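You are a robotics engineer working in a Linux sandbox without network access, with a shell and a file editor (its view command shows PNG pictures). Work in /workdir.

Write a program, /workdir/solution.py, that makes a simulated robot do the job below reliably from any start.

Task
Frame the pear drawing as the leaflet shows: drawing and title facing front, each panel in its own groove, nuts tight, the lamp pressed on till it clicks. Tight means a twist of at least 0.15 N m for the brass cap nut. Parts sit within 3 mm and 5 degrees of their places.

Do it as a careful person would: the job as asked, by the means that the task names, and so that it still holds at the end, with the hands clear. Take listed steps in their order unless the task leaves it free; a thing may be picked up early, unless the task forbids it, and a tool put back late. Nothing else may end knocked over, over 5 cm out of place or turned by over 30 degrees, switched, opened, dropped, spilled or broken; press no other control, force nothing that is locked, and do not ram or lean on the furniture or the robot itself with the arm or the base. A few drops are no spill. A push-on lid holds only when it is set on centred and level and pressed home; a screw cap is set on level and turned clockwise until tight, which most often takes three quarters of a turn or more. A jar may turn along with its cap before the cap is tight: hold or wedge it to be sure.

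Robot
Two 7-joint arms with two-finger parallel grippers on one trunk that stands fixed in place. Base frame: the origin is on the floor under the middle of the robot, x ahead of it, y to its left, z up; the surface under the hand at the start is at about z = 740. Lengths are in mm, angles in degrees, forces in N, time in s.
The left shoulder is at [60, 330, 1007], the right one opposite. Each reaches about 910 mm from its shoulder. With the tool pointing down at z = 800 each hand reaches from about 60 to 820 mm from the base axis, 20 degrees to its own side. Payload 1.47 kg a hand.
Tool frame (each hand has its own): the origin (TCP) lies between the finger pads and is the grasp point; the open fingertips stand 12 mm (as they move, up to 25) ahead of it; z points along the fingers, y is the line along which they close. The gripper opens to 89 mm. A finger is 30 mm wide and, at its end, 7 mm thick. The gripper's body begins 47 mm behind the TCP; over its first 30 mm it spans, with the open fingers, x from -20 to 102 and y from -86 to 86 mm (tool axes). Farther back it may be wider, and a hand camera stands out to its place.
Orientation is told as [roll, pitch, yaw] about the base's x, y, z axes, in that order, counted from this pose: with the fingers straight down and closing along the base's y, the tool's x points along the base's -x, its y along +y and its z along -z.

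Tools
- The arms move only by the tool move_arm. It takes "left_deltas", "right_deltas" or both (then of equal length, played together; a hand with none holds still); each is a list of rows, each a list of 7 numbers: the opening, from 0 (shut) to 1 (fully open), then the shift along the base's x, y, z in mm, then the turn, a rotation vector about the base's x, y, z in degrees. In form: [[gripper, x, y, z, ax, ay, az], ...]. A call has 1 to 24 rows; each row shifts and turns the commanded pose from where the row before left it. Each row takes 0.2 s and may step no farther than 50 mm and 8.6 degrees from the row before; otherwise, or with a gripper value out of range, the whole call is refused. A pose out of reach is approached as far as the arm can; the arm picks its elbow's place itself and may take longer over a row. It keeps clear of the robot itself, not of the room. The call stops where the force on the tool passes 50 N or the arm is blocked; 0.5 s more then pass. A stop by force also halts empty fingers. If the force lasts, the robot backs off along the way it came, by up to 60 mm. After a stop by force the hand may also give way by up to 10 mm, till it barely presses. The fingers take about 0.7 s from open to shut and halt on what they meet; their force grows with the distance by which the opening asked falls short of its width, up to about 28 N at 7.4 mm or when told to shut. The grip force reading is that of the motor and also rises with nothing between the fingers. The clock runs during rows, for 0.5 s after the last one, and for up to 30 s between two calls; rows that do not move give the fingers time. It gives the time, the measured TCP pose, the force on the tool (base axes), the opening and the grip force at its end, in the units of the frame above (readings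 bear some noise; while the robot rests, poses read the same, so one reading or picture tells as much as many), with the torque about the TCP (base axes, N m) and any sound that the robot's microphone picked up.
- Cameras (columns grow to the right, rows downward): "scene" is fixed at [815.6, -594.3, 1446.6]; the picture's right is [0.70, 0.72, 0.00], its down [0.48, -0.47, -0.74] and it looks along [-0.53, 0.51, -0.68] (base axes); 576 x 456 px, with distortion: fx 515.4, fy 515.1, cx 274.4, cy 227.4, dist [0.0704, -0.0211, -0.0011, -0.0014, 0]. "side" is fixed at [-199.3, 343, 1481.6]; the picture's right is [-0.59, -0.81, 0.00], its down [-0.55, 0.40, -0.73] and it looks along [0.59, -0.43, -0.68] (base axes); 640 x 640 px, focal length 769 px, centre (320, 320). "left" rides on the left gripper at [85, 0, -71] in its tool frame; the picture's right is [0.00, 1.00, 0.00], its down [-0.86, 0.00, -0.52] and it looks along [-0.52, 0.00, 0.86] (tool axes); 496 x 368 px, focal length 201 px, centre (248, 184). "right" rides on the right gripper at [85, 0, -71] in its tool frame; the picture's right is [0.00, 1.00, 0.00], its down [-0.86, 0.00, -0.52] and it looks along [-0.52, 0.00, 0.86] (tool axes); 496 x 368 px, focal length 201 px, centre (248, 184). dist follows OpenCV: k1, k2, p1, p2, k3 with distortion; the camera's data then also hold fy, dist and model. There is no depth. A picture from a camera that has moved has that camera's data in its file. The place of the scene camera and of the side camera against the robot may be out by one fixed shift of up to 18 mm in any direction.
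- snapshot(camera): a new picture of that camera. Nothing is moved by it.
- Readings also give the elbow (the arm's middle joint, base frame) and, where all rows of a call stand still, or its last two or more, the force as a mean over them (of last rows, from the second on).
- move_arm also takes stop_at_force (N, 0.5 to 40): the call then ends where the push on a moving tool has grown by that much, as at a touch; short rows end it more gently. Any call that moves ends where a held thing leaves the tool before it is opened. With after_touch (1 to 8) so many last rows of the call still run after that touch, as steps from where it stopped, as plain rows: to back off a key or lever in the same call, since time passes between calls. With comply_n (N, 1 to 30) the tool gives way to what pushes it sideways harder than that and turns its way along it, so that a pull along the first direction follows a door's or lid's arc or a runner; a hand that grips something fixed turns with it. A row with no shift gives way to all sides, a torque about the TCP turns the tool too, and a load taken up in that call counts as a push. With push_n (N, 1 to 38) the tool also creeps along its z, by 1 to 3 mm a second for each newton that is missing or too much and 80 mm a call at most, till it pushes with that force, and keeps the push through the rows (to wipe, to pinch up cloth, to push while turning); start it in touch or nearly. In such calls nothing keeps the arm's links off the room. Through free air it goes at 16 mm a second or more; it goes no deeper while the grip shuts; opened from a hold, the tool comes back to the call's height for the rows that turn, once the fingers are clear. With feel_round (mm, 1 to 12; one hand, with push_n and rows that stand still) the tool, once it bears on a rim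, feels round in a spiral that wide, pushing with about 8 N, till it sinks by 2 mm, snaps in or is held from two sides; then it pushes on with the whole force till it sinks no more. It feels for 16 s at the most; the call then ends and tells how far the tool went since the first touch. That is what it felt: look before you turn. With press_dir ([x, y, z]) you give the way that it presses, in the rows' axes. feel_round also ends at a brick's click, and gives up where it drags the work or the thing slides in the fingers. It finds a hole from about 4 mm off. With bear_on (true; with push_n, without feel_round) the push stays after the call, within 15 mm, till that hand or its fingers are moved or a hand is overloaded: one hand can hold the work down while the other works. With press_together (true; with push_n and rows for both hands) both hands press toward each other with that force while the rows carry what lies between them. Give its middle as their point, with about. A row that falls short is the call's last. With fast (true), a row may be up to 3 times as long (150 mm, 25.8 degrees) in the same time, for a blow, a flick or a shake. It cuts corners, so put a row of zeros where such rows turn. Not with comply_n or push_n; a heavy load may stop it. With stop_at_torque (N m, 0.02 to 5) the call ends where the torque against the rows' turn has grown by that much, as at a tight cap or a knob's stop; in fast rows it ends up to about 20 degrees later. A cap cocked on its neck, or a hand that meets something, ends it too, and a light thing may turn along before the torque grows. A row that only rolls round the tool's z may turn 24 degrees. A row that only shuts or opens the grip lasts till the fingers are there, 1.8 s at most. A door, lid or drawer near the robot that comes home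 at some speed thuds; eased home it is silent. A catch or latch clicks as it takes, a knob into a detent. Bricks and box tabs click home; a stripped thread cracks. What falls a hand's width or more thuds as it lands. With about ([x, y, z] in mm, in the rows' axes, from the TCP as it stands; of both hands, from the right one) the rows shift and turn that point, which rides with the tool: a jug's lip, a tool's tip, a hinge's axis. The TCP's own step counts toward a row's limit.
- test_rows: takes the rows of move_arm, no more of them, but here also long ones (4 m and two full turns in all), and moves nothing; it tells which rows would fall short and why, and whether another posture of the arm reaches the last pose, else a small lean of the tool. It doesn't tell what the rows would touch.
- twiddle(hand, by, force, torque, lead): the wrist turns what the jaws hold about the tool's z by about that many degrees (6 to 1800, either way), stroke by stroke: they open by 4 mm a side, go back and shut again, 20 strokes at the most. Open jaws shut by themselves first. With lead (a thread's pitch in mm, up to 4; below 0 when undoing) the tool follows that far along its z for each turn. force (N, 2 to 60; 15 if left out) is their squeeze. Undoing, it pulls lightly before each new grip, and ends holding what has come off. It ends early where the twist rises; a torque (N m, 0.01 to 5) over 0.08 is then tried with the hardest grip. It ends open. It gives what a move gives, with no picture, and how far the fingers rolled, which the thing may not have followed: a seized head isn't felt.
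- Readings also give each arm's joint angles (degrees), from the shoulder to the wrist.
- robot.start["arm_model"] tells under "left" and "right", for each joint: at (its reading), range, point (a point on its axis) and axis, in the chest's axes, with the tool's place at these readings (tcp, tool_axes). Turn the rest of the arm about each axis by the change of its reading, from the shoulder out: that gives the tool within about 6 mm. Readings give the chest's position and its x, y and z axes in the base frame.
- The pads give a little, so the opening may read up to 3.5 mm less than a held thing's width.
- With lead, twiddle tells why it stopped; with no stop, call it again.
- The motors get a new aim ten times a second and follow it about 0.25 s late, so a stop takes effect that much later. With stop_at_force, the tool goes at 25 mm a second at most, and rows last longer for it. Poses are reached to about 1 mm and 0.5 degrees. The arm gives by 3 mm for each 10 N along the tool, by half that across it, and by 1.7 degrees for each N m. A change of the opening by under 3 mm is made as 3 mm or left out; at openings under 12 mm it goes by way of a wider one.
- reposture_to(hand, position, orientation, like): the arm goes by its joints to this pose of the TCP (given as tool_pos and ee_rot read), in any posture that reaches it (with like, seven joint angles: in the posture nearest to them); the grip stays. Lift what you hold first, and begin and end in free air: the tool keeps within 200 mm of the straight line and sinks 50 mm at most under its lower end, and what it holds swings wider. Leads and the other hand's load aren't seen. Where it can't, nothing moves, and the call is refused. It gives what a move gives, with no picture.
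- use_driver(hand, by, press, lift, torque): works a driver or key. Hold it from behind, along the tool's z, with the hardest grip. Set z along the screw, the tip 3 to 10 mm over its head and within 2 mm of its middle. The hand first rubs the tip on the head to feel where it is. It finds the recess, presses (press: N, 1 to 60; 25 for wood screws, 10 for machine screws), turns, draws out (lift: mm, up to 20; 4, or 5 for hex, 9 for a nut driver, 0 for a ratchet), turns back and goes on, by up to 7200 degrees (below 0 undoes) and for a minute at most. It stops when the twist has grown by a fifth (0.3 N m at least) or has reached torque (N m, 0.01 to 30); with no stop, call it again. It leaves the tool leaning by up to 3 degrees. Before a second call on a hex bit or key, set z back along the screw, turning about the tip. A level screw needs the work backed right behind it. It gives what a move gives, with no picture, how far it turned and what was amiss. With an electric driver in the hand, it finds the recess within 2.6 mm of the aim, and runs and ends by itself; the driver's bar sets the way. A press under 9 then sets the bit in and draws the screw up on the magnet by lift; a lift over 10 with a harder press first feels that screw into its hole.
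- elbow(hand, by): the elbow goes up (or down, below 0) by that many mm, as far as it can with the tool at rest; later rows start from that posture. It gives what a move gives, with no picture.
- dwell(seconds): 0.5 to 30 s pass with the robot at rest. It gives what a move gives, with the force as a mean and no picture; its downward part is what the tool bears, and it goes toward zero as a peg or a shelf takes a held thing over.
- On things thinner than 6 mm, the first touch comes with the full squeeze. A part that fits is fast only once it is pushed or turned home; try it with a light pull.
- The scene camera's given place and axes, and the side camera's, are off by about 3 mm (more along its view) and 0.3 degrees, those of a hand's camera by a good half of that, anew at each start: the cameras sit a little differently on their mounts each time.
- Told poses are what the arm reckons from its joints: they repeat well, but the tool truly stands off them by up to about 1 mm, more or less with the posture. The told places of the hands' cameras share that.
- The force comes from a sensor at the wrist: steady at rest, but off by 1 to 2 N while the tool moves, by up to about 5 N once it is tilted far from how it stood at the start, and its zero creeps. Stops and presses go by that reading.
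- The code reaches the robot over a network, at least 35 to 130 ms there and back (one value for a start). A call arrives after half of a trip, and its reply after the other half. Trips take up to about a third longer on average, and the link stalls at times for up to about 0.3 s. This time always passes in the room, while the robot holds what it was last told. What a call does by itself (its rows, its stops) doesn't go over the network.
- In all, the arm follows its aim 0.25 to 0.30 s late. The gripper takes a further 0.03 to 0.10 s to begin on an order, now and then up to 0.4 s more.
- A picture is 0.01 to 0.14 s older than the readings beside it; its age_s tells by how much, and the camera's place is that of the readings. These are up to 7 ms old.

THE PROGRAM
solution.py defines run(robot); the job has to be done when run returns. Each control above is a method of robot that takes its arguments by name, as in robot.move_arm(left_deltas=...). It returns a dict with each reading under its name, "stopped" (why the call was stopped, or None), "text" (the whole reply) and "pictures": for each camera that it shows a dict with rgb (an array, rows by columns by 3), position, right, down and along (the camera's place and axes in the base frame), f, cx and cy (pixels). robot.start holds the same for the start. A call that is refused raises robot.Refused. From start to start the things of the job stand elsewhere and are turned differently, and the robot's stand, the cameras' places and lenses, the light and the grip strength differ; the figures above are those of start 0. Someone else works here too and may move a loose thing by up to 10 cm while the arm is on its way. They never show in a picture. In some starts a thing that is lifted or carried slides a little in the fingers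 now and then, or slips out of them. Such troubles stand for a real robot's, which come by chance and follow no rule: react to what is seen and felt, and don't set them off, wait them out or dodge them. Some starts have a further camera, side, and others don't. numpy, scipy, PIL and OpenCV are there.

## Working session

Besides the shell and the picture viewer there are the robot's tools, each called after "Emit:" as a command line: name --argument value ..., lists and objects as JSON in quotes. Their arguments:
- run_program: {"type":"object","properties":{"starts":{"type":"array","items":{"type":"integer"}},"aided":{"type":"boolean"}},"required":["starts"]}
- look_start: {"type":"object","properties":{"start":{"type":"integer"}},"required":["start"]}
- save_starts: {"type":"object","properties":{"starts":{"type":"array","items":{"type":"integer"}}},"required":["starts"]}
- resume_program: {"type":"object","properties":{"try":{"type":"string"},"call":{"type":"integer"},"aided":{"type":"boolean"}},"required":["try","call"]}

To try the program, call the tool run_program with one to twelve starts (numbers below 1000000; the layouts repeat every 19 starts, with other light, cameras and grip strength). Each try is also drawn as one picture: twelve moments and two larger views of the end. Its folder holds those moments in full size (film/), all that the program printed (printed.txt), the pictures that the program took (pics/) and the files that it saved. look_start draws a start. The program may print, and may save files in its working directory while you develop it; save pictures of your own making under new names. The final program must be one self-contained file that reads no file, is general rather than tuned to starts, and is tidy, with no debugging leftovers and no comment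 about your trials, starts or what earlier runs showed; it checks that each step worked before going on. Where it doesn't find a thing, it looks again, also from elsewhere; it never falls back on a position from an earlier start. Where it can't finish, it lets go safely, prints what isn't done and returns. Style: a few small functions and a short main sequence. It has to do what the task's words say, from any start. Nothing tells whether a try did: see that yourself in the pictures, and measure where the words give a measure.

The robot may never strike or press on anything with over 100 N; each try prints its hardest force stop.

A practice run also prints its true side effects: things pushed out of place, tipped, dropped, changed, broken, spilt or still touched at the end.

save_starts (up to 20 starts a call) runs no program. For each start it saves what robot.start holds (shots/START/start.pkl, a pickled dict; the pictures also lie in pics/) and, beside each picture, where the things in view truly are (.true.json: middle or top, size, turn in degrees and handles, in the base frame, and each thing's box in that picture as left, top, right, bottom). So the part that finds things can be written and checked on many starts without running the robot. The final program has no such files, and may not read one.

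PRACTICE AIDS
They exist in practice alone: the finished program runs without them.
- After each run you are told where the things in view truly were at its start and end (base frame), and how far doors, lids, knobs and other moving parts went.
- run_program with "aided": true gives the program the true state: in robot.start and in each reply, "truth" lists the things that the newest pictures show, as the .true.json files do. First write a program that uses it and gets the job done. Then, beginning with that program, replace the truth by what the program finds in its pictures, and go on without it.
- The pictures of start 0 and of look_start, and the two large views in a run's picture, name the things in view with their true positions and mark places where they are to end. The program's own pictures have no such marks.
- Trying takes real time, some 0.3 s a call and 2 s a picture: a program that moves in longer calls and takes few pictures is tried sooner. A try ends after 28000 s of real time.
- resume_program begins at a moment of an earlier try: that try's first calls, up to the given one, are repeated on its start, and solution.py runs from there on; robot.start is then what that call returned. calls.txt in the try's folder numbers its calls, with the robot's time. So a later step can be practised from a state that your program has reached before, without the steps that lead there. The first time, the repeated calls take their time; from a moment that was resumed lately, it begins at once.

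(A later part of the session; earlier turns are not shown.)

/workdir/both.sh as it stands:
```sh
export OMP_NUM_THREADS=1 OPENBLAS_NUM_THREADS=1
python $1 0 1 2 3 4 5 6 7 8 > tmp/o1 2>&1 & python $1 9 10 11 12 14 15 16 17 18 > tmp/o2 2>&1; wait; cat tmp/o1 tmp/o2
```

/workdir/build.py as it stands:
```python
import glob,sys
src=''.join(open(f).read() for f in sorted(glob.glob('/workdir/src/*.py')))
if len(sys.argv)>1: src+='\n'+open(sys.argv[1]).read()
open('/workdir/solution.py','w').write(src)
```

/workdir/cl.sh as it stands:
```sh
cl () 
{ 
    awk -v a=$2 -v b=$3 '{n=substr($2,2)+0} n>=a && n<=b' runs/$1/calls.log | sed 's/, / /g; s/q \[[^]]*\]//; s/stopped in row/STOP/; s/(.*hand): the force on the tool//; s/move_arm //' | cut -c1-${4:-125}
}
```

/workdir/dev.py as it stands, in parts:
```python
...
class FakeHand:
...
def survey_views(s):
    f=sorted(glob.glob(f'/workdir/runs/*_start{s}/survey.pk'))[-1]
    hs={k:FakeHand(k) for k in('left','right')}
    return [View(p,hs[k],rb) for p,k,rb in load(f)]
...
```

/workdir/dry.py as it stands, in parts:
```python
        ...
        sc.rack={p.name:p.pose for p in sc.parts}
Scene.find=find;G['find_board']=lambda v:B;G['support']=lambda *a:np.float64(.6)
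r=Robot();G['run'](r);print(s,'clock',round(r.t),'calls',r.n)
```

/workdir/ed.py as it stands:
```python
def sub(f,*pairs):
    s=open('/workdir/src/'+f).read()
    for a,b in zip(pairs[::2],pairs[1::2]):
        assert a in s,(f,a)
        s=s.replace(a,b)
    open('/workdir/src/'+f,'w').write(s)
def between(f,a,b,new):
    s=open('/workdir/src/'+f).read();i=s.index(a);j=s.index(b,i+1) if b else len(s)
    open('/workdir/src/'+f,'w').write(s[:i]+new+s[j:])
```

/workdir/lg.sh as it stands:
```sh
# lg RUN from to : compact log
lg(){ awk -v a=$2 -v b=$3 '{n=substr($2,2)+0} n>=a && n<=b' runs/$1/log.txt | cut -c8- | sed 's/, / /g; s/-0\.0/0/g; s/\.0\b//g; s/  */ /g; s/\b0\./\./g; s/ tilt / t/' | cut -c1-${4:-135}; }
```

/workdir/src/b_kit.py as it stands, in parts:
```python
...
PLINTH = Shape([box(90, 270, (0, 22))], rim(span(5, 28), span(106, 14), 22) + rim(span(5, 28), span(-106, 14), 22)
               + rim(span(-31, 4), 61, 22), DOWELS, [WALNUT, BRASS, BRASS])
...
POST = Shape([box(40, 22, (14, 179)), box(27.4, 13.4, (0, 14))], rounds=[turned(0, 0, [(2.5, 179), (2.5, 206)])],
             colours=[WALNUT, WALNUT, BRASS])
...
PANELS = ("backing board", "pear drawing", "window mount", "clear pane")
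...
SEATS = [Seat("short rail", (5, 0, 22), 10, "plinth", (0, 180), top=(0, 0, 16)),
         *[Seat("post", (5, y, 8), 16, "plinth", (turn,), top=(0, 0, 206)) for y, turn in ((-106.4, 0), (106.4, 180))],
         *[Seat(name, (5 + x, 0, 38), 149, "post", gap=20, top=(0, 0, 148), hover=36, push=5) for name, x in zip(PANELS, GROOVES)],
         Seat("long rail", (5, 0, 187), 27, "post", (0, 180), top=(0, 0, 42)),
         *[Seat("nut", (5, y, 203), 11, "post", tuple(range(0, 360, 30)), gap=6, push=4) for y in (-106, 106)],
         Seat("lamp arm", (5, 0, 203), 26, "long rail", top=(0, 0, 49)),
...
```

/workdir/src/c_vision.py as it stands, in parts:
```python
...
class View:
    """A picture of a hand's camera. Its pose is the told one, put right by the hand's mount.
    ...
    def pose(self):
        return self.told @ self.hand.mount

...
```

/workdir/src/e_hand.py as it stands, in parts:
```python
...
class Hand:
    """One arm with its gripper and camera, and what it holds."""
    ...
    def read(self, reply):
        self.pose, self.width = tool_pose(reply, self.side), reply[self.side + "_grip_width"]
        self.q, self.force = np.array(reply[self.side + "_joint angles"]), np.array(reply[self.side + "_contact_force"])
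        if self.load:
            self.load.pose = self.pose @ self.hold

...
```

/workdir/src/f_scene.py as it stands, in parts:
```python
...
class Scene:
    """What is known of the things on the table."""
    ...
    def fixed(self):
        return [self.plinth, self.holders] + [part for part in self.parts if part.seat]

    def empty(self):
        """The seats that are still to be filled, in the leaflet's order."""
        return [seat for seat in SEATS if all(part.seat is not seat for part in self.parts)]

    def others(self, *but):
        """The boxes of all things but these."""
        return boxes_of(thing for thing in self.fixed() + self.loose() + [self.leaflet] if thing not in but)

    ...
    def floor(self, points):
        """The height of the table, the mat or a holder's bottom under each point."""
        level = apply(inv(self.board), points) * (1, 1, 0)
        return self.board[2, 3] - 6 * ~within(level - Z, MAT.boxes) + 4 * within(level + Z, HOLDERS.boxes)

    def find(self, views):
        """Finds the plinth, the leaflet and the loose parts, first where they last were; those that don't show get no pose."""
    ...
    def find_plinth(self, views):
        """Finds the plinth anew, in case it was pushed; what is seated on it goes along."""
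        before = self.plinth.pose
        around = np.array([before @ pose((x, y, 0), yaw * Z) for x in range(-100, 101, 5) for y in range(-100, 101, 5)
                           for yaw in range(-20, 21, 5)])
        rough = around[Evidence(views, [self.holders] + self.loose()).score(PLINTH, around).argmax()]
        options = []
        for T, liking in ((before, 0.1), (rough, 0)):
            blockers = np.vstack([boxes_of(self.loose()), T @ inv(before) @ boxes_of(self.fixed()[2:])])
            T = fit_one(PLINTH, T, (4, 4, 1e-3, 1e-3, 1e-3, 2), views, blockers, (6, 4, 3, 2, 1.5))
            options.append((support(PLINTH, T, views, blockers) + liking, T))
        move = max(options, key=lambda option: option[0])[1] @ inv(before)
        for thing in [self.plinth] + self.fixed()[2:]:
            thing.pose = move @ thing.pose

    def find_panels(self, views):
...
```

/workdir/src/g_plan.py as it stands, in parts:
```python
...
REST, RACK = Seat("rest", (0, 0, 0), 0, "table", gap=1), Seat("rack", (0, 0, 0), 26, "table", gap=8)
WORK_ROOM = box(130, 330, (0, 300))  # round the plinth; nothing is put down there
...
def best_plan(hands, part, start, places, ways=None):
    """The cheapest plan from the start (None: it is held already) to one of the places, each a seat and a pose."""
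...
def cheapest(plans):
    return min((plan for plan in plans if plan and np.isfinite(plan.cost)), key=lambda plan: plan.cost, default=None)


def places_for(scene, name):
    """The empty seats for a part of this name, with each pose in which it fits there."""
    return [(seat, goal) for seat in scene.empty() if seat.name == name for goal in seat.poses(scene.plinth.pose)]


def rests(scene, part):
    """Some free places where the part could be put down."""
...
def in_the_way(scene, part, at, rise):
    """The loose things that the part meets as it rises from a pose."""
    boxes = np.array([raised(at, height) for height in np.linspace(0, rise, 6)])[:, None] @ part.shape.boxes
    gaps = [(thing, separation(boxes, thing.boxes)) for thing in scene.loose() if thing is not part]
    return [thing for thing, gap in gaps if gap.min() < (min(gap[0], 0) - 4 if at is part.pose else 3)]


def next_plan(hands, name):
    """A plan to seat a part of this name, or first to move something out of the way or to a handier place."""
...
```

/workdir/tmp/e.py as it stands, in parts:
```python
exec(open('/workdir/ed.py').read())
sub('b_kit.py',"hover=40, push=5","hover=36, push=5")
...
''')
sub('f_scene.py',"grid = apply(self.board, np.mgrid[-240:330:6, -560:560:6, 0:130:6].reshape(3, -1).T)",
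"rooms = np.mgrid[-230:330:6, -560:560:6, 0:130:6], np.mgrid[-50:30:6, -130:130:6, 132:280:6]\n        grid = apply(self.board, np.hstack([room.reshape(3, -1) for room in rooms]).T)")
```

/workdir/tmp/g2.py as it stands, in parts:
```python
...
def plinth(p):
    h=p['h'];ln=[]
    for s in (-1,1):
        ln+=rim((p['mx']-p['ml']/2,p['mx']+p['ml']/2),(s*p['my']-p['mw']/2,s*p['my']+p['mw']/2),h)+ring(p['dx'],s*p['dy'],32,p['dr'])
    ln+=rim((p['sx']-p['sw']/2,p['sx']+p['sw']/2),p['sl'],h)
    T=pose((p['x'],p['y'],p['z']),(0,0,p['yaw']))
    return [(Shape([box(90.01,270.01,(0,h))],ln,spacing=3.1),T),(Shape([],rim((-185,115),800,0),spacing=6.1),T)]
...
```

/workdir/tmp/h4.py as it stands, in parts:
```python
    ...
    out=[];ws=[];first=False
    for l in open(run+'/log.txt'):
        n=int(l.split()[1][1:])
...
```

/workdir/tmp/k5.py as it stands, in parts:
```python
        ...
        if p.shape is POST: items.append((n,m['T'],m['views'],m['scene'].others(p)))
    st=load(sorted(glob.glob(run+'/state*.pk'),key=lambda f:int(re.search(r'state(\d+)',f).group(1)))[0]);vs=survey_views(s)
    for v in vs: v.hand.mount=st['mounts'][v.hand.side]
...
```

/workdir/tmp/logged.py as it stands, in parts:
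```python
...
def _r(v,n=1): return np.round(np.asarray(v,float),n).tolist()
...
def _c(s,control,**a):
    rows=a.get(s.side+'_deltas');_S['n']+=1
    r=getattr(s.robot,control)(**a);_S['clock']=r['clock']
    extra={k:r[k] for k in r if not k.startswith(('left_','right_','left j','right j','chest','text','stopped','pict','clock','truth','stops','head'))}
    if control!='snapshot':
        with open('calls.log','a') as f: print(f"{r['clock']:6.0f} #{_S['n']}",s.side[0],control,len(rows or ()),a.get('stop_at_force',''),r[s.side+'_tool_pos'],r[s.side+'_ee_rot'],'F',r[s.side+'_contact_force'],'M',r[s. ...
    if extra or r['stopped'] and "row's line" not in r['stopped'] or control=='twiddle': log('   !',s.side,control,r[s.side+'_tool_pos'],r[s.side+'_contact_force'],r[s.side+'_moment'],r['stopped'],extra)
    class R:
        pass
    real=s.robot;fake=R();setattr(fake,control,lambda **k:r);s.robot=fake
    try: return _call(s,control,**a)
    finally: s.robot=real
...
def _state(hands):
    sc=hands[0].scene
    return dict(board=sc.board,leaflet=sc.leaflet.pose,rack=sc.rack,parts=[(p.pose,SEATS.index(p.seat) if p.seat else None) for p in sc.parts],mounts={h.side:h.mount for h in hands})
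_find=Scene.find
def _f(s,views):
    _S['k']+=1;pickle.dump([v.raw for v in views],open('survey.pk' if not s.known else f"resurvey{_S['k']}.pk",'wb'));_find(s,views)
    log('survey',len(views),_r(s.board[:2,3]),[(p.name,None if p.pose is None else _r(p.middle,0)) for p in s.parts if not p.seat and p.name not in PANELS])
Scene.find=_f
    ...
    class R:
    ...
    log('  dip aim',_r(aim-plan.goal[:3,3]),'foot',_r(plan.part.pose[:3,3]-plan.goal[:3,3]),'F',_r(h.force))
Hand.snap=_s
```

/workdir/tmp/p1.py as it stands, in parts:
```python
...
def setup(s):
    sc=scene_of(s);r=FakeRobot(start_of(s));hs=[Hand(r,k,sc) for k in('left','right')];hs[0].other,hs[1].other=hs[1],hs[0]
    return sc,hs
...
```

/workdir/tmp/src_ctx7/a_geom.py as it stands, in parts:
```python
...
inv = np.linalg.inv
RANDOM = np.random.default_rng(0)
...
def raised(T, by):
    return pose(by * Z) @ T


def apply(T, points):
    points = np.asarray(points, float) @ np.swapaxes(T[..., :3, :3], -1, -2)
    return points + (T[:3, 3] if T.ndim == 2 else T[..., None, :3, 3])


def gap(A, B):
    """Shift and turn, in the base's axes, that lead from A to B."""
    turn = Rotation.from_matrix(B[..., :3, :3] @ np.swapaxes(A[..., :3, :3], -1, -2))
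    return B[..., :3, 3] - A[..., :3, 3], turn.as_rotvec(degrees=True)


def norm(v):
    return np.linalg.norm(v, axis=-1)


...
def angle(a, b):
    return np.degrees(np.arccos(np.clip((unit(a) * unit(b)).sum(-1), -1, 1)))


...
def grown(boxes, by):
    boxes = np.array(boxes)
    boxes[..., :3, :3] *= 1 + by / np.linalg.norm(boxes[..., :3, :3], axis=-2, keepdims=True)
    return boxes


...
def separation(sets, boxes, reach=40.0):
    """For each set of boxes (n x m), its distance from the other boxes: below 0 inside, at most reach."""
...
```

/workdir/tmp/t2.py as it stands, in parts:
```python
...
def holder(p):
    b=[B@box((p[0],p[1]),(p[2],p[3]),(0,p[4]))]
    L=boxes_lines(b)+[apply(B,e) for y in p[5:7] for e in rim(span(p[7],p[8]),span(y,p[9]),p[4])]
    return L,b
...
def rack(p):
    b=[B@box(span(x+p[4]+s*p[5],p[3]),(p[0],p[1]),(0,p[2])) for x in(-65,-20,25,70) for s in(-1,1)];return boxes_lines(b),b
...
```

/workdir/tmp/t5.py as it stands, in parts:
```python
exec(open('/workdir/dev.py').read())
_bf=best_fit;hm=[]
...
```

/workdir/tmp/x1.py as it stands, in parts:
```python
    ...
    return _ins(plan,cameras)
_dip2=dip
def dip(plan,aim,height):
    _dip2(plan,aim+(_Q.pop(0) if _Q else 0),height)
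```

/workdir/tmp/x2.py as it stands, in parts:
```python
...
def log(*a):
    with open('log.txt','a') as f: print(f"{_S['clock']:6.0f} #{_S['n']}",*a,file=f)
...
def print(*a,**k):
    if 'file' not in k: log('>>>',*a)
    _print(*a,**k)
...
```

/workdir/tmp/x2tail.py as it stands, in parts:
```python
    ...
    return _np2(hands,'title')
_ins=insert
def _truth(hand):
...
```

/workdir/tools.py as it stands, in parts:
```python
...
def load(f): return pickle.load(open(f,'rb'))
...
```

```bash
cd /workdir && cat > tmp/k7.py <<'E'
exec(open('/workdir/dev.py').read())
import re,os
def restore(st):
    sc=Scene();sc.board=sc.plinth.pose=sc.holders.pose=st['board'];sc.leaflet.pose=st['leaflet'];sc.known=True;sc.rack=st.get('rack')
    if 'plinth' in st: sc.plinth.pose=st['plinth']
    for p,(T,k) in zip(sc.parts,st['parts']): p.pose,p.seat=T,None if k is None else SEATS[k]
    return sc
for a in sys.argv[1:]:
    s,k,*sh=a.split(':');run=glob.glob(f'/workdir/runs/*_start{s}')[-1] if '_' not in s else '/workdir/runs/'+s
    L=[l for l in open(run+'/log.txt') if ' survey ' in l];n=int(L[int(k)-1].split()[1][1:])
    st=load(run+'/state%d.pk'%max(m for m in [int(re.search(r'state(\d+)',f).group(1)) for f in glob.glob(run+'/state*.pk')] if m<n))
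    sc=restore(st);hs={h:FakeHand(h) for h in('left','right')}
    for h in hs: hs[h].mount=st['mounts'][h]
    vs=[View(p,hs[h],rb) for p,h,rb in load(run+f'/resurvey{k}.pk')];old=[p.pose for p in sc.parts];P=sc.plinth.pose
    if sh:
        M=P@pose((float(sh[0]),float(sh[1]),0),float(sh[2])*Z)@inv(P)
        for t in [sc.plinth]+sc.fixed()[2:]: t.pose=M@t.pose
    t=time.time();sc.find(vs)
    print(a,round(time.time()-t),'s plinth',np.r_[gap(P,sc.plinth.pose)].round(1)[[0,1,5]],[(p.name,None if p.pose is None else 'new' if o is None else round(norm(gap(o,p.pose)[0]),1)) for p,o in zip(sc.parts,old) if not p.seat and p.name not in PANELS],flush=True)
E
ls runs/028_*/resurvey*.pk | sed 's/runs.028_start//; s/.resurvey/:/; s/.pk//' | tr '\n' ' '; export OMP_NUM_THREADS=1 OPENBLAS_NUM_THREADS=1; (python tmp/k7.py 27:2 27:2:40:-60:8 29:2 29:2:-12:7:2 29:3 29:3:80:20:-10 > tmp/o1.txt 2>&1 &  python tmp/k7.py 23:2 23:5 23:9 21:2 21:2:0:-30:0 32:2 24:2:-5:5:1 > tmp/o2.txt 2>&1; wait); echo; cat tmp/o1.txt tmp/o2.txt | sed 's/np.float64//g'
```

```text
19:10 19:2 19:3 19:4 19:5 19:6 19:7 19:8 19:9 21:10 21:2 21:3 21:4 21:5 21:6 21:7 21:8 21:9 23:10 23:2 23:3 23:4 23:5 23:6 23:7 23:8 23:9 24:2 26:2 27:10 27:2 27:3 27:4 27:5 27:6 27:7 27:8 27:9 28:10 28:2 28:3 28:4 28:5 28:6 28:7 28:8 28:9 29:2 29:3 32:2 32:3 32:4 32:5 33:10 33:2 33:3 33:4 33:5 33:6 33:7 33:8 33:9 37:2 37:3 37:4 37:5 37:6 37:7 
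27:2 5 s plinth [-1.3 -0.   0. ] [('nut', (63.2)), ('lamp arm', (0.0)), ('lamp', (1.1)), ('title', (0.0))]
27:2:40:-60:8 4 s plinth [-1.3 -0.   0. ] [('nut', (63.2)), ('lamp arm', (0.0)), ('lamp', (1.1)), ('title', (0.0))]
29:2 11 s plinth [-0.2  0.1  0. ] [('short rail', (4.9)), ('post', 'new'), ('post', (0.7)), ('long rail', (0.6)), ('nut', (1.6)), ('nut', (0.4)), ('lamp arm', (0.0)), ('lamp', (0.6)), ('title', (0.0))]
29:2:-12:7:2 11 s plinth [-0.2  0.1  0. ] [('short rail', (4.9)), ('post', 'new'), ('post', (0.7)), ('long rail', (0.6)), ('nut', (1.6)), ('nut', (0.4)), ('lamp arm', (0.0)), ('lamp', (0.6)), ('title', (0.0))]
29:3 7 s plinth [-0.4  0.3  0.1] [('post', (0.6)), ('long rail', (0.6)), ('nut', (0.7)), ('nut', (0.7)), ('lamp arm', (0.0)), ('lamp', (0.5)), ('title', (0.0))]
29:3:80:20:-10 7 s plinth [-0.4  0.3  0.1] [('post', (0.6)), ('long rail', (0.6)), ('nut', (0.7)), ('nut', (0.7)), ('lamp arm', (0.0)), ('lamp', (0.5)), ('title', (0.0))]
23:2 4 s plinth [-74.1 -43.6   2.4] [('title', (0.0))]
23:5 3 s plinth [-74.2 -43.8   2.5] [('title', (0.0))]
23:9 3 s plinth [-74.4 -43.5   2.4] [('title', (0.0))]
21:2 9 s plinth [-1.3  1.5  0.1] [('post', (0.7)), ('post', (472.2)), ('long rail', (0.7)), ('nut', (0.5)), ('nut', (1.0)), ('lamp arm', (0.0)), ('lamp', (0.5)), ('title', (0.0))]
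21:2:0:-30:0 9 s plinth [-1.3  1.5  0.1] [('post', (0.7)), ('post', (472.2)), ('long rail', (0.7)), ('nut', (0.5)), ('nut', (1.0)), ('lamp arm', (0.0)), ('lamp', (0.5)), ('title', (0.0))]
32:2 10 s plinth [-0.2  0.3 -0.1] [('post', (0.5)), ('long rail', (0.4)), ('nut', (0.6)), ('nut', (1.5)), ('lamp arm', (2.7)), ('lamp', (0.6)), ('title', (0.0))]
24:2:-5:5:1 3 s plinth [-0.3  0.2  0. ] [('title', (0.0))]
```

```bash
cd /workdir && python - <<'E'
exec(open('/workdir/ed.py').read())
sub('f_scene.py','''        for thing in [self.plinth] + self.fixed()[2:]:
            thing.pose = move @ thing.pose
''','''        if norm(apply(move @ before, PLINTH.corners) - apply(before, PLINTH.corners)).max() > 2.5:
            for thing in [self.plinth] + self.fixed()[2:]:
                thing.pose = move @ thing.pose
''')
s=open('tmp/logged.py').read()
s=s.replace("return dict(board=sc.board,","return dict(board=sc.board,plinth=sc.plinth.pose,")
s=s.replace("log('survey',len(views),_r(s.board[:2,3]),","log('survey',len(views),_r(s.plinth.pose[:2,3]),")
s=s.replace("Hand.snap=_s\n","""Hand.snap=_s
_fg=find_grooves
def find_grooves(hands,post,views):
    global grooviness
    g=grooviness;V=[]
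    def gg(*a): V.append(round(float(g(*a)),1));return V[-1]
    grooviness=gg
    try: _fg(hands,post,views)
    finally: grooviness=g
    log('  grooves',V)
_pd=Hand.push_down
def _p(s,**k):
    _pd(s,**k);log('  push',k,_r(s.load.pose[:3,3]),'F',_r(s.force))
Hand.push_down=_p
""")
s=s.replace("""    r=getattr(s.robot,control)(**a);_S['clock']=r['clock']
""","""    try: r=getattr(s.robot,control)(**a)
    except s.robot.Refused as e: log('   ! refused',s.side,control,str(e)[:60],_r(s.q,0),_r(a.get('like',0),0));raise
    _S['clock']=r['clock']
""")
s=s.replace("real=s.robot;fake=R();","real=s.robot;fake=R();fake.Refused=real.Refused;")
open('tmp/logged.py','w').write(s)
s=open('dev.py').read()
s=s.replace("sc.known=True;sc.rack=st.get('rack')\n","sc.known=True;sc.rack=st.get('rack');sc.plinth.pose=st.get('plinth',st['board'])\n")
open('dev.py','w').write(s)
s=open('tmp/x2tail.py').read()
s=s[:s.index('_ins=insert')]+'''_dip2=dip
def dip(plan,aim,height):
    off=np.r_[np.random.default_rng(_S['n']).normal(0,1.3,2),0]*plan.seat.felt;log('  offset',_r(off));_dip2(plan,aim+off,height)
'''
open('tmp/x2tail.py','w').write(s)
E
python build.py tmp/logged.py; export OMP_NUM_THREADS=1 OPENBLAS_NUM_THREADS=1; (timeout 500 python dry.py 0 2>&1 | tail -5 & timeout 500 python dry.py 18 2>&1 | tail -5; wait); tail -12 /tmp/dry0/log.txt | cut -c1-170
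```

```text
Trouble: there is no place to put the short rail down
Trouble: there is no place to put the short rail down
Trouble: there is no place to put the short rail down
Not done: short rail, post, post, backing board, pear drawing, window mount, clear pane, long rail, nut, nut, lamp arm, lamp, title
0 clock 710 calls 390
Trouble: the plinth is no longer where it was
Trouble: the plinth is no longer where it was
Trouble: the plinth is no longer where it was
Not done: short rail, post, post, backing board, pear drawing, window mount, clear pane, long rail, nut, nut, lamp arm, lamp, title
18 clock 1075 calls 586
   663 #364   seen [0.0, 0.0, 0.0, 0.0, 0.0, 0.0] support 0.60
   667 #368   seen [0.0, 0.0, 0.0, 0.0, 0.0, 0.0] support 0.60
   679 #376 >>> Trouble: the plinth is no longer where it was
   679 #376 >>> Trouble: there is no place to put the short rail down
   679 #376 >>> Trouble: there is no place to put the short rail down
   679 #376 >>> Trouble: there is no place to put the short rail down
   689 #380   meas d [-0.0, 0.0, 0.0, -0.0, 0.0, 0.0] goal [0.0, 0.0, 0.0] off [-0.0, 0.0, 25.0, 0.0, 0.0, -0.0] sup [0.6] 
   691 #382   meas d [0.0, 0.0, 0.0, 0.0, -0.0, -0.0] goal [0.0, 0.0, 0.0] off [-0.0, 0.0, 6.0, 0.0, 0.0, -0.0] sup [0.6] 
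   695 #383   dip aim [0.0, 0.0, 0.0] foot [0.1, 0.0, -2.0] F [0.0, 0.0, 0.0]
   695 #384   meas d [0.0, -0.0, 0.0, 0.0, -0.0, -0.0] goal [0.0, 0.0, 0.0] off [0.1, 0.0, -2.0, 0.0, 0.0, -0.0] sup [0.6] 
   698 #387   meas d [-0.1, -0.0, 2.0, -0.0, -0.0, 0.0] goal [0.0, 0.0, 0.0] off [0.0, 0.0, 0.0, 0.0, 0.0, 0.0] sup [0.6] 
   710 #390 >>> Not done: short rail, post, post, backing board, pear drawing, window mount, clear pane, long rail, nut, nut, lamp arm, lamp, title
```

```bash
cd /workdir && sed -i "s/G\['support'\]=lambda \*a:np.float64(.6)/G['support']=lambda *a:np.float64(.6);G['edge_hits']=lambda *a:np.full(200,.6)/" dry.py && python - <<'E'
exec(open('/workdir/ed.py').read())
between('g_plan.py','def rests(','def in_the_way(','''def rests(scene, part):
    """Free places where the part could be put down, the handiest first."""
    shape, lies = part.shape, [pose(turn=90 * X), pose(turn=-90 * X)] if part.shape is POST else [pose()]
    spots = RANDOM.uniform((-190, -540, 0), (330, 540, 0), (8000, 3))
    poses = np.array([scene.board @ pose(spot, RANDOM.integers(24) * 15 * Z) @ lies[k % len(lies)] @ pose(-shape.middle)
                      for k, spot in enumerate(spots)])
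    corners = apply(poses, shape.corners)
    floors = scene.floor(corners.reshape(-1, 3)).reshape(len(poses), -1)
    poses[:, 2, 3] += floors[:, 0] - corners[..., 2].min(1)
    room = separation(poses[:, None] @ shape.boxes, np.vstack([scene.others(part), [scene.plinth.pose @ WORK_ROOM]]), 45)
    ok = (room > 10) & (np.ptp(floors, axis=1) == 0) & (apply(inv(scene.board), corners)[..., 0].min(1) > -205)
    handiness = room - 0.1 * norm(apply(poses, [shape.middle])[:, 0, :2] - (440, 0)) + RANDOM.normal(0, 8, len(poses))
    return poses[ok][np.argsort(-handiness[ok])[:200]]


def rest_plan(hands, part, holder=None):
    """A plan to put the part down where it can best be taken on to its seat; the holder may have it in hand already."""
    scene, plans = hands[0].scene, []
    ways = holder and [(holder.span, inv(holder.hold)[None], np.zeros(1))]
    places = [(RACK, scene.rack[part.name])] if part.name in PANELS else [(REST, rest) for rest in rests(scene, part)]
    for k, (seat, rest) in enumerate(places):
        plan = best_plan([holder] if holder else hands, part, None if holder else part.pose, [(seat, rest)], ways)
        if plan:
            onward = best_plan(hands, part, rest, places_for(scene, part.name))
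            plan.cost += onward.cost if onward else 200
            plans.append(plan)
        if sum(plan.cost < 200 for plan in plans) > 10 or len(plans) > 30 or k > 40 and not holder:
            break
    return cheapest(plans)


''')
E
cat > tmp/k8.py <<'E'
exec(open('/workdir/tmp/p1.py').read().split("if __name__")[0])
for s in map(int,sys.argv[1:]):
    sc,hs=setup(s);out=[];n=0
    while sc.empty() and n<20:
        n+=1;name=sc.empty()[0].name
        try: p=next_plan(hs,name)
        except Trouble as e:
            out.append(str(e));part=[q for q in sc.parts if q.name==name and not q.seat][0];seat=sc.empty()[0]
            part.pose,part.seat=seat.poses(sc.board)[0],seat;continue
        if p.cost>45 or p.seat is REST: out.append(f"[{p.part.name} c{p.cost:.0f} {p.hand.side[0]} {angle((p.goal@p.tool)[:3,2],-Z):.0f}{' REST'*(p.seat is REST)}]")
        if p.seat is not REST and name in ('short rail','post','long rail','lamp arm','lamp','title','backing board'):
            h=p.hand;h.load,h.hold,h.span=p.part,inv(p.tool),p.width;p.part.pose=raised(p.goal,60);t=time.time();r=rest_plan(hs,p.part,h);h.load=None
            if not r or r.cost>150: out.append(f"{name}:{'NONE' if not r else round(r.cost)}")
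        p.part.pose,p.part.seat=p.goal,None if p.seat is REST else p.seat
    print(s,' '.join(out),flush=True)
E
timeout 570 bash both.sh tmp/k8.py
```

```text
Traceback (most recent call last):
  File "/workdir/tmp/k8.py", line 12, in <module>
    h=p.hand;h.load,h.hold,h.span=p.part,inv(p.tool),p.width;p.part.pose=raised(p.goal,60);t=time.time();r=rest_plan(hs,p.part,h);h.load=None
                                                                                                           ~~~~~~~~~^^^^^^^^^^^^^
  File "/workdir/src/g_plan.py", line 147, in rest_plan
    places = [(RACK, scene.rack[part.name])] if part.name in PANELS else [(REST, rest) for rest in rests(scene, part)]
                     ~~~~~~~~~~^^^^^^^^^^^
KeyError: 'backing board'
Traceback (most recent call last):
  File "/workdir/tmp/k8.py", line 12, in <module>
    h=p.hand;h.load,h.hold,h.span=p.part,inv(p.tool),p.width;p.part.pose=raised(p.goal,60);t=time.time();r=rest_plan(hs,p.part,h);h.load=None
                                                                                                           ~~~~~~~~~^^^^^^^^^^^^^
  File "/workdir/src/g_plan.py", line 147, in rest_plan
    places = [(RACK, scene.rack[part.name])] if part.name in PANELS else [(REST, rest) for rest in rests(scene, part)]
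                     ~~~~~~~~~~^^^^^^^^^^^
KeyError: 'backing board'
```

```bash
cd /workdir && sed -i 's/    sc=scene_of(s);r=FakeRobot/    sc=scene_of(s);sc.rack={p.name:p.pose for p in sc.parts};r=FakeRobot/' tmp/p1.py && (nohup bash both.sh tmp/k8.py > tmp/k8.out 2>&1 &) ; cat tmp/logged.py tmp/x2tail.py > tmp/x2.py; python build.py tmp/x2.py; export OMP_NUM_THREADS=1 OPENBLAS_NUM_THREADS=1; timeout 500 python dry.py 18 2>&1 | tail -5; tail -12 /tmp/dry18/log.txt | cut -c1-170; cat tmp/o1 tmp/o2
```

```text
The drawing is framed.
18 clock 125 calls 63
    56 #27   grooves [0.0, 0.0, -0.6, 0.0]
    59 #29   grooves [-0.3, -0.0, -0.3, -0.8]
    59 #29 PLAN title right c50 w60 lean 35/35 tip[6.0, 0.0, 20.0] to title [620.0, 5.0, 761.0] (3s, real 7)
    69 #33   seen [0.0, 0.0, 0.0, 0.0, 0.0, 0.0] support 0.60
    74 #37   seen [0.0, 0.0, 0.0, 0.0, 0.0, 0.0] support 0.60
    92 #48   meas d [0.0, -0.0, -0.0, 0.0, 0.0, 0.0] goal [-0.0, 0.0, 0.0] off [-0.0, -0.1, 32.1, 0.0, 0.0, 0.0] sup [0.6, 0.6] 
    95 #51   meas d [0.0, -0.0, -0.0, 0.0, -0.0, -0.0] goal [-0.0, 0.0, 0.0] off [0.1, 0.0, 13.0, 0.0, 0.0, 0.0] sup [0.6, 0.6] 
    95 #51   offset [-0.7, -0.8, 0.0]
    99 #52   dip aim [-0.7, -0.8, 0.0] foot [-0.7, -0.9, -2.9] F [0.0, 0.0, 0.0]
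    99 #54   meas d [0.0, 0.0, -0.0, 0.0, -0.0, -0.0] goal [-0.0, 0.0, 0.0] off [-0.7, -0.9, -2.9, 0.0, 0.0, 0.0] sup [0.6, 0.6] 
   103 #58   meas d [0.7, 0.9, 2.9, -0.0, -0.0, -0.0] goal [-0.0, 0.0, 0.0] off [0.0, 0.0, -0.0, -0.0, -0.0, -0.0] sup [0.6, 0.6] 
   125 #63 >>> The drawing is framed.
```

Emit:
run_program --starts '[0,13,18,9]' --aided true

```text
start 0: the program ran to its end; ended at 169 s after 90 calls; force stops 0; side effects: none; picture: runs/030_start0/film.png
truly, at the start (base frame, mm): short bottom rail middle [213.0, -72.0, 754.0], turned -90.0 degrees; grooved post middle [253.0, -424.0, 757.0], turned 179.0 degrees; grooved post middle [548.0, -137.0, 751.0], turned -164.0 degrees; clear pane middle [423.0, 190.0, 824.0], turned -90.0 degrees; window mount middle [337.0, 190.0, 824.0], turned -90.0 degrees; pear drawing middle [378.0, 190.0, 824.0], turned -90.0 degrees; backing board middle [468.0, 190.0, 824.0], turned -90.0 degrees; long top rail middle [270.0, -240.0, 767.0], turned -90.0 degrees; lamp arm middle [455.0, -450.0, 778.0], turned -90.0 degrees; title plate middle [260.0, 195.0, 763.0], turned -90.0 degrees; brass cap nut middle [370.0, -295.0, 756.0], turned -90.0 degrees; brass cap nut middle [371.0, -335.0, 756.0], turned 113.0 degrees; picture lamp middle [347.0, -432.0, 754.0], turned -56.0 degrees; frame plinth middle [400.0, -95.0, 762.0], turned -90.0 degrees; green parts board middle [365.0, -95.0, 758.0], turned -90.0 degrees; framing leaflet middle [692.0, -107.0, 873.0], turned -78.0 degrees
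truly, at the end (base frame, mm): short bottom rail middle [213.0, -72.0, 754.0], turned -90.0 degrees; grooved post middle [253.0, -424.0, 757.0], turned 175.0 degrees; grooved post middle [548.0, -137.0, 751.0], turned -164.0 degrees; clear pane middle [423.0, 190.0, 824.0], turned -90.0 degrees; window mount middle [337.0, 190.0, 824.0], turned -90.0 degrees; pear drawing middle [378.0, 190.0, 824.0], turned -90.0 degrees; backing board middle [468.0, 190.0, 824.0], turned -90.0 degrees; long top rail middle [270.0, -240.0, 767.0], turned -90.0 degrees; lamp arm middle [455.0, -450.0, 778.0], turned -90.0 degrees; title plate middle [370.0, -95.0, 774.0], turned -90.0 degrees; brass cap nut middle [370.0, -295.0, 756.0], turned -90.0 degrees; brass cap nut middle [371.0, -335.0, 756.0], turned 113.0 degrees; picture lamp middle [347.0, -432.0, 754.0], turned -56.0 degrees
The drawing is framed.

start 13: the program ran to its end; ended at 203 s after 87 calls; force stops 0; side effects: none; picture: runs/030_start13/film.png
truly, at the start (base frame, mm): short bottom rail middle [596.0, 179.0, 754.0], turned -102.0 degrees; grooved post middle [421.0, -48.0, 849.0], turned 155.0 degrees; grooved post middle [572.0, -213.0, 766.0], turned -90.0 degrees; clear pane middle [523.0, 390.0, 824.0], turned -90.0 degrees; window mount middle [437.0, 390.0, 824.0], turned -90.0 degrees; pear drawing middle [478.0, 390.0, 824.0], turned -90.0 degrees; backing board middle [568.0, 390.0, 824.0], turned -90.0 degrees; long top rail middle [370.0, -40.0, 767.0], turned -90.0 degrees; lamp arm middle [555.0, -250.0, 778.0], turned -89.0 degrees; title plate middle [360.0, 395.0, 763.0], turned -90.0 degrees; brass cap nut middle [470.0, -95.0, 756.0], turned -90.0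 degrees; brass cap nut middle [470.0, -155.0, 756.0], turned -90.0 degrees; picture lamp middle [420.0, -230.0, 754.0], turned -90.0 degrees; frame plinth middle [500.0, 105.0, 762.0], turned -90.0 degrees; green parts board middle [465.0, 105.0, 758.0], turned -90.0 degrees
truly, at the end (base frame, mm): short bottom rail middle [596.0, 179.0, 754.0], turned -102.0 degrees; grooved post middle [421.0, -48.0, 849.0], turned 155.0 degrees; grooved post middle [572.0, -213.0, 766.0], turned -90.0 degrees; clear pane middle [523.0, 390.0, 824.0], turned -90.0 degrees; window mount middle [437.0, 390.0, 824.0], turned -90.0 degrees; pear drawing middle [478.0, 390.0, 824.0], turned -90.0 degrees; backing board middle [568.0, 390.0, 824.0], turned -90.0 degrees; long top rail middle [370.0, -40.0, 767.0], turned -90.0 degrees; lamp arm middle [555.0, -250.0, 778.0], turned -90.0 degrees; title plate middle [469.0, 105.0, 774.0], turned -90.0 degrees; brass cap nut middle [470.0, -95.0, 756.0], turned -90.0 degrees; brass cap nut middle [470.0, -155.0, 756.0], turned -90.0 degrees; picture lamp middle [420.0, -230.0, 754.0], turned -90.0 degrees
The drawing is framed.

start 18: the program crashed; ended at 51 s after 25 calls; force stops 0; side effects: none; picture: runs/030_start18/film.png
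truly, at the start (base frame, mm): short bottom rail middle [475.0, 238.0, 754.0], turned -90.0 degrees; grooved post middle [682.0, -171.0, 849.0], turned 146.0 degrees; grooved post middle [720.0, -321.0, 766.0], turned 95.0 degrees; clear pane middle [673.0, 290.0, 824.0], turned -90.0 degrees; window mount middle [587.0, 290.0, 824.0], turned -90.0 degrees; pear drawing middle [628.0, 290.0, 824.0], turned -90.0 degrees; backing board middle [718.0, 290.0, 824.0], turned -90.0 degrees; long top rail middle [520.0, -140.0, 767.0], turned -90.0 degrees; lamp arm middle [705.0, -351.0, 778.0], turned -87.0 degrees; title plate middle [510.0, 295.0, 763.0], turned -90.0 degrees; brass cap nut middle [620.0, -195.0, 756.0], turned -90.0 degrees; brass cap nut middle [620.0, -255.0, 756.0], turned -90.0 degrees; picture lamp middle [591.0, -337.0, 754.0], turned 100.0 degrees; frame plinth middle [650.0, 5.0, 762.0], turned -90.0 degrees; green parts board middle [615.0, 5.0, 758.0], turned -90.0 degrees
truly, at the end (base frame, mm): short bottom rail middle [475.0, 238.0, 754.0], turned -90.0 degrees; grooved post middle [682.0, -171.0, 849.0], turned 146.0 degrees; grooved post middle [720.0, -321.0, 766.0], turned 95.0 degrees; clear pane middle [673.0, 290.0, 824.0], turned -90.0 degrees; window mount middle [587.0, 290.0, 824.0], turned -90.0 degrees; pear drawing middle [628.0, 290.0, 824.0], turned -90.0 degrees; backing board middle [718.0, 290.0, 824.0], turned -90.0 degrees; long top rail middle [520.0, -140.0, 767.0], turned -90.0 degrees; lamp arm middle [705.0, -351.0, 778.0], turned -87.0 degrees; title plate middle [510.0, 295.0, 763.0], turned -90.0 degrees; brass cap nut middle [620.0, -195.0, 756.0], turned -90.0 degrees; brass cap nut middle [620.0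, -255.0, 756.0], turned -90.0 degrees; picture lamp middle [591.0, -337.0, 754.0], turned 100.0 degrees; framing leaflet middle [884.0, -77.0, 873.0], turned -91.0 degrees; frame plinth middle [650.0, 5.0, 762.0], turned -90.0 degrees; green parts board middle [615.0, 5.0, 758.0], turned -90.0 degrees
Traceback (most recent call last):
  File "solution.py", line 1580, in run
    survey(hands)
    ~~~~~~^^^^^^^
  File "solution.py", line 1130, in survey
    find_grooves(hands, part, views)
    ~~~~~~~~~~~~^^^^^^^^^^^^^^^^^^^^
  File "solution.py", line 1681, in find_grooves
    try: _fg(hands,post,views)
         ~~~^^^^^^^^^^^^^^^^^^
  File "solution.py", line 1103, in find_grooves
    ok = (squareness > 0.55) & (ways[:, 2] > 0.3) & ~hidden(post.middle + 200 * ways, post.middle, grown(blockers, -1))
                                                     ~~~~~~^^^^^^^^^^^^^^^^^^^^^^^^^^^^^^^^^^^^^^^^^^^^^^^^^^^^^^^^^^^^
  File "solution.py", line 137, in hidden
    return first_hit(eye, points, boxes) < 1
           ~~~~~~~~~^^^^^^^^^^^^^^^^^^^^
  File "solution.py", line 128, in first_hit
    local = in_boxes(np.vstack([points, eye]), boxes).astype(np.float32)
            ~~~~~~~~^^^^^^^^^^^^^^^^^^^^^^^^^^^^^^^^^
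  File "solution.py", line 119, in in_boxes
    return (inv(boxes) @ np.c_[points, np.ones(len(points))].T)[:, :3]
            ~~~^^^^^^^
numpy.linalg.LinAlgError: Singular matrix

start 9: the program ran to its end; ended at 158 s after 76 calls; force stops 0; side effects: none; picture: runs/030_start9/film.png
truly, at the start (base frame, mm): short bottom rail middle [246.0, 42.0, 754.0], turned -109.0 degrees; grooved post middle [592.0, -297.0, 815.0], turned 54.0 degrees; grooved post middle [591.0, -223.0, 816.0], turned -175.0 degrees; clear pane middle [423.0, 240.0, 824.0], turned -90.0 degrees; window mount middle [337.0, 240.0, 824.0], turned -90.0 degrees; pear drawing middle [378.0, 240.0, 824.0], turned -90.0 degrees; backing board middle [468.0, 240.0, 824.0], turned -90.0 degrees; long top rail middle [266.0, -342.0, 767.0], turned -88.0 degrees; lamp arm middle [455.0, -400.0, 778.0], turned -90.0 degrees; title plate middle [260.0, 245.0, 763.0], turned -90.0 degrees; brass cap nut middle [370.0, -245.0, 756.0], turned -90.0 degrees; brass cap nut middle [370.0, -305.0, 756.0], turned -90.0 degrees; picture lamp middle [320.0, -380.0, 754.0], turned -90.0 degrees; frame plinth middle [400.0, -45.0, 762.0], turned -90.0 degrees; framing leaflet middle [675.0, -87.0, 873.0], turned -86.0 degrees; green parts board middle [365.0, -45.0, 758.0], turned -90.0 degrees
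truly, at the end (base frame, mm): short bottom rail middle [246.0, 42.0, 754.0], turned -109.0 degrees; grooved post middle [592.0, -297.0, 815.0], turned 55.0 degrees; grooved post middle [591.0, -223.0, 816.0], turned -175.0 degrees; clear pane middle [423.0, 240.0, 824.0], turned -90.0 degrees; window mount middle [337.0, 240.0, 824.0], turned -90.0 degrees; pear drawing middle [378.0, 240.0, 824.0], turned -90.0 degrees; backing board middle [468.0, 240.0, 824.0], turned -90.0 degrees; long top rail middle [266.0, -342.0, 767.0], turned -88.0 degrees; lamp arm middle [455.0, -400.0, 778.0], turned -90.0 degrees; title plate middle [369.0, -45.0, 774.0], turned -90.0 degrees; brass cap nut middle [370.0, -245.0, 756.0], turned -90.0 degrees; brass cap nut middle [370.0, -305.0, 756.0], turned -90.0 degrees; picture lamp middle [320.0, -380.0, 754.0], turned -90.0 degrees
The drawing is framed.
```

```bash
cd /workdir && python - <<'E'
exec(open('/workdir/ed.py').read())
sub('f_scene.py','post.middle, grown(blockers, -1))','post.middle, blockers)')
E
. ./lg.sh; for s in 0 13 9; do lg 030_start$s 20 400 210 | grep -v survey; echo; done; cat tmp/k8.out
```

```text
#25 grooves [0 1]
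#25 grooves [0 -.7]
#25 PLAN title left c63 w3 lean 0/0 tip[0 0 13] to rest [282 0 746] (86s real 189)
#30 seen [.7 -.1 0 0 -.1 .1] support .78
#34 seen [.5 0 0 0 0 .1] support .69
#45 meas d [0 0 0 0 0 0] goal [0 0 0] off [-.1 0 24.4 .1 -.2 0] sup [.4 .31] err [-.6 -.4 -.6] t0
#48 meas d [0 0 0 0 0 0] goal [0 0 0] off [0 0 6.8 .1 -.2 0] sup [.53 .5] err [-.5 -.4 .8] t0
#48 offset [0 0 0]
#49 dip aim [0 0 0] foot [.4 .3 .2] F [.1 .1 .5]
#51 meas d [0 0 0 0 0 0] goal [0 0 0] off [.4 .3 .2 .2 -.3 0] sup [.54 .45] err [-.2 .8 .2] t0
#55 meas d [-.6 .2 -.2 -.2 .3 -.2] goal [0 0 0] off [-.3 .5 0 0 0 -.2] sup [.64 .3] err [-.8 1 0] t0
#55 PLAN title left c48 w60 lean 35/35 tip[6 0 20] to title [369 -94 761] (1s real 261)
#64 seen [.4 -.7 .3 -.3 .1 0] support .88
#68 seen [-.7 .1 -.2 .1 .1 0] support .77
#76 meas d [0 0 0 0 0 0] goal [-.1 -.3 -.1] off [-.2 -.5 32.2 .2 -.1 -.2] sup [.3 0] err [.4 .1 -.8] t0
#79 meas d [0 0 0 0 0 0] goal [.1 -.4 .1] off [-.1 -.2 13.2 .1 -.1 -.1] sup [.38 0] err [-.4 -.6 -.7] t0
#79 offset [.8 -1 0]
#80 dip aim [.9 -1.4 .1] foot [.7 -1.2 5.3] F [-.3 -.3 -.3]
#82 meas d [0 0 0 0 0 0] goal [.1 -.4 0] off [.6 -.8 5.3 .2 -.1 -.2] sup [.68 0] err [-.7 -.2 -.7] t0
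#83 push {} [369.5 -95.5 760.3] F [-1.7 2.8 5.7]
#87 meas d [-.4 .6 1.5 .4 .4 .1] goal [0 -.1 .2] off [.5 -.7 .6 .3 .2 -.1] sup [.76 0] err [-.8 .1 .8] t0
#90 >>> The drawing is framed.

#26 grooves [0 0 0 .2 0 .2]
#26 grooves [-.1 .5]
#26 PLAN title left c63 w3 lean 0/0 tip[0 0 13] to rest [348 146 746] (66s real 185)
#29 seen [.1 -.2 0 0 -.1 .7] support .75
#33 seen [-.1 .1 0 0 0 .1] support .45
#43 meas d [0 0 0 0 0 0] goal [0 0 0] off [.7 .1 24.7 -.2 -.1 .1] sup [.56 .68] err [-.1 .1 .7] t0
#46 meas d [0 0 0 0 0 0] goal [0 0 0] off [-.4 -.3 6.1 -.2 -.1 .1] sup [.58 .6] err [-.2 -.3 .1] t0
#46 offset [0 0 0]
#47 dip aim [0 0 0] foot [1 -.4 .4] F [-.1 .8 6.7]
#49 meas d [0 0 0 0 0 0] goal [0 0 0] off [1 -.4 .4 -.3 -.1 .1] sup [.52 .66] err [.3 .7 .4] t0
#53 meas d [-.3 .1 -.4 .3 .1 .2] goal [0 0 0] off [.7 -.3 0 0 0 .2] sup [.78 .71] err [0 -.3 0] t0
#53 PLAN title right c48 w60 lean 35/35 tip[6 0 20] to title [469 105 761] (1s real 255)
#59 seen [-.4 .2 0 -.2 0 .1] support .89
#63 seen [.1 .2 .2 .1 -.1 0] support .78
#72 meas d [0 0 0 0 0 0] goal [-.2 -.1 0] off [-.8 0 31.4 .3 -.1 0] sup [0 .35] err [-1.5 .1 -.6] t0
#75 meas d [0 0 0 0 0 0] goal [-.5 0 -.6] off [1.1 .3 14 .3 -.1 -.1] sup [0 .46] err [-.9 .5 -.6] t0
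#75 offset [-1.4 .5 0]
#76 dip aim [-1.9 .5 -.6] foot [-1.9 .7 6.7] F [.2 -.3 .1]
#78 meas d [0 0 0 0 0 0] goal [-.5 .1 -.4] off [-1.4 .6 7.2 .3 -.1 -.1] sup [0 .54] err [-.4 -.1 -.3] t0
#79 push {} [467.9 105.5 760.8] F [.1 -2.1 8]
#83 meas d [.6 -.2 .8 .2 .5 0] goal [-.2 0 0] off [.2 .1 .6 .1 0 -.1] sup [0 .53] err [-.5 .4 .5] t0
#87 >>> The drawing is framed.

#22 grooves [0 -.5]
#22 grooves [0 1]
#22 PLAN title right c62 w3 lean 0/0 tip[0 0 13] to rest [279 -78 746] (97s real 192)
#25 seen [-.2 -.4 .1 0 -.1 .4] support .71
#29 seen [-.1 -.1 0 0 0 0] support .64
#34 meas d [0 0 0 0 0 0] goal [0 0 0] off [0 .4 25.5 -.2 -.1 -.1] sup [.6] err [.1 0 -.5] t0
#36 meas d [0 0 0 0 0 0] goal [0 0 0] off [.2 -.7 5.8 -.2 -.1 -.1] sup [.6] err [.3 -.1 -.2] t0
#36 offset [0 0 0]
#37 dip aim [0 0 0] foot [.3 .4 0] F [-.4 -2.5 7.1]
#38 meas d [0 0 0 0 0 0] goal [0 0 0] off [.3 .4 0 -.1 -.1 0] sup [.68] err [-.5 0 0] t0
#41 meas d [-.2 -.6 0 .1 .1 .1] goal [0 0 0] off [.2 -.2 0 0 0 .1] sup [.77] err [-.7 -.7 0] t0
#41 PLAN title left c47 w60 lean 40/40 tip[6 0 20] to title [369 -45 761] (1s real 245)
#47 seen [.8 0 .5 -.2 -.3 .1] support .79
#51 seen [2.3 -.1 .2 0 -.1 0] support .83
#60 meas d [0 0 0 0 0 0] goal [-.2 0 -.3] off [.1 -.6 32.9 -.2 0 .2] sup [.36 .58] err [-.4 .2 -.4] t0
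#63 meas d [0 0 0 0 0 0] goal [-.3 0 -.1] off [.7 -.1 12.6 -.1 0 .3] sup [.31 .4] err [-.9 .6 -.5] t0
#63 offset [.9 3 0]
#64 dip aim [.6 3 -.1] foot [.1 2.8 6.6] F [-.2 1.8 .9]
#66 meas d [0 0 0 0 0 0] goal [-.1 -.1 -.1] off [.2 2.9 6.7 -.2 0 .2] sup [.29 .18] err [-1.3 .5 -.4] t0
#67 push {} [369.1 -42.7 767.3] F [-.8 3.6 7.2]
#68 ! left move_arm [361.1 -44.2 797] [-.7 2.2 .2] [-.24 06 -.22] stopped in row 8 (left hand): it sank and bears again or is held from two sides; the commanded pose is now the measured one {'the left tool went
#68 push {'feel_round': 4} [368.8 -45.2 760.9] F [-.7 2.2 .2]
#72 meas d [.4 .2 .2 1.8 .2 .3] goal [-.2 -.2 0] off [.7 .5 .1 .2 .2 .2] sup [.81 .8] err [.2 -.1 .1] t0
#76 >>> The drawing is framed.

0 [post c48 r 30 REST] [title c59 l 0 REST]
1 [post c44 r 15 REST] [title c65 r 25]
2 [post c54 l 30 REST] [title c64 r 25]
3 post:NONE the nut is not in sight [title c60 l 0 REST]
4 [post c46 r 0 REST] [title c63 r 25]
5 post:NONE post:NONE [title c53 l 30]
6 post:NONE [title c66 r 25]
7 the nut is not in sight [title c59 r 0 REST]
8 post:NONE post:NONE [title c59 r 0 REST]
9 post:NONE post:NONE [title c60 r 0 REST]
10 [post c51 r 0 REST] [title c60 r 0 REST]
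11 post:NONE [post c44 r 15 REST] [title c60 r 0 REST]
12 [post c63 r 30] [title c62 r 0 REST] [title c47 r 35]
14 [post c38 l 0 REST] post:NONE [title c60 l 0 REST]
15 [post c49 l 0 REST] [title c62 r 0 REST] [title c47 r 40]
16 post:NONE post:NONE [title c61 r 0 REST] [title c46 l 45]
17 [post c44 r 0 REST] [title c52 l 45]
18 post:NONE post:NONE [nut c11 r 0 REST] [title c50 r 35]
```

```bash
cd /workdir && ls runs/030_start13/pics/*.png | sed -n 9,16p; . ./cl.sh; cl 030_start13 20 28 150; python - <<'E'
import cv2,glob,numpy as np
fs=[f for f in sorted(glob.glob('/workdir/runs/030_start13/pics/*.png')) if 'left' in f or 'right' in f]
print([f.split('/')[-1] for f in fs[:18]])
E
```

```text
runs/030_start13/pics/015_right.png
runs/030_start13/pics/017_right.png
runs/030_start13/pics/020_right.png
runs/030_start13/pics/022_right.png
runs/030_start13/pics/025_left.png
runs/030_start13/pics/027_left.png
runs/030_start13/pics/030_right.png
runs/030_start13/pics/032_right.png
    34 #21 l 11  [508.0 450.9 1072.7] [-7.3 8.9 -61.1] F [0.5 0.5 -0.4] M [-0.05 0.07 0.01] w 88.9   
    68 #23 r 11  [558.5 -125.4 836.3] [44.7 -34.5 -148.7] F [0.3 0.1 -0.1] M [-0.02 0.03 -0.03] w 88.9   
    70 #25 r 6  [556.1 -135.7 848.8] [7.9 -45.5 -95.5] F [-0.2 -0.1 -0.2] M [-0.01 0.0 0.03] w 88.9   
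   102 #27 l 1  [508.2 450.7 1072.4] [-7.3 9.0 -61.2] F [0.3 0.0 -0.2] M [0.01 0.04 0.01] w 14.7   
   105 #28 l 15  [359.1 394.9 847.7] [-0.4 0.3 -90.1] F [-0.1 0.0 -0.3] M [0.01 -0.02 0.0] w 14.7   
['000_left.png', '000_right.png', '004_left.png', '007_right.png', '009_left.png', '012_right.png', '015_right.png', '017_right.png', '020_right.png', '022_right.png', '025_left.png', '027_left.png', '030_right.png', '032_right.png', '036_left.png', '041_left.png', '046_left.png', '052_right.png']
```

```bash
cd /workdir && python - <<'E'
import cv2,numpy as np
ims=[cv2.imread(f'/workdir/runs/030_start13/pics/{n}_right.png') for n in('030','032')]
cv2.imwrite('/workdir/tmp/m1.png',np.hstack(ims))
E
```

```text
(no output)
```

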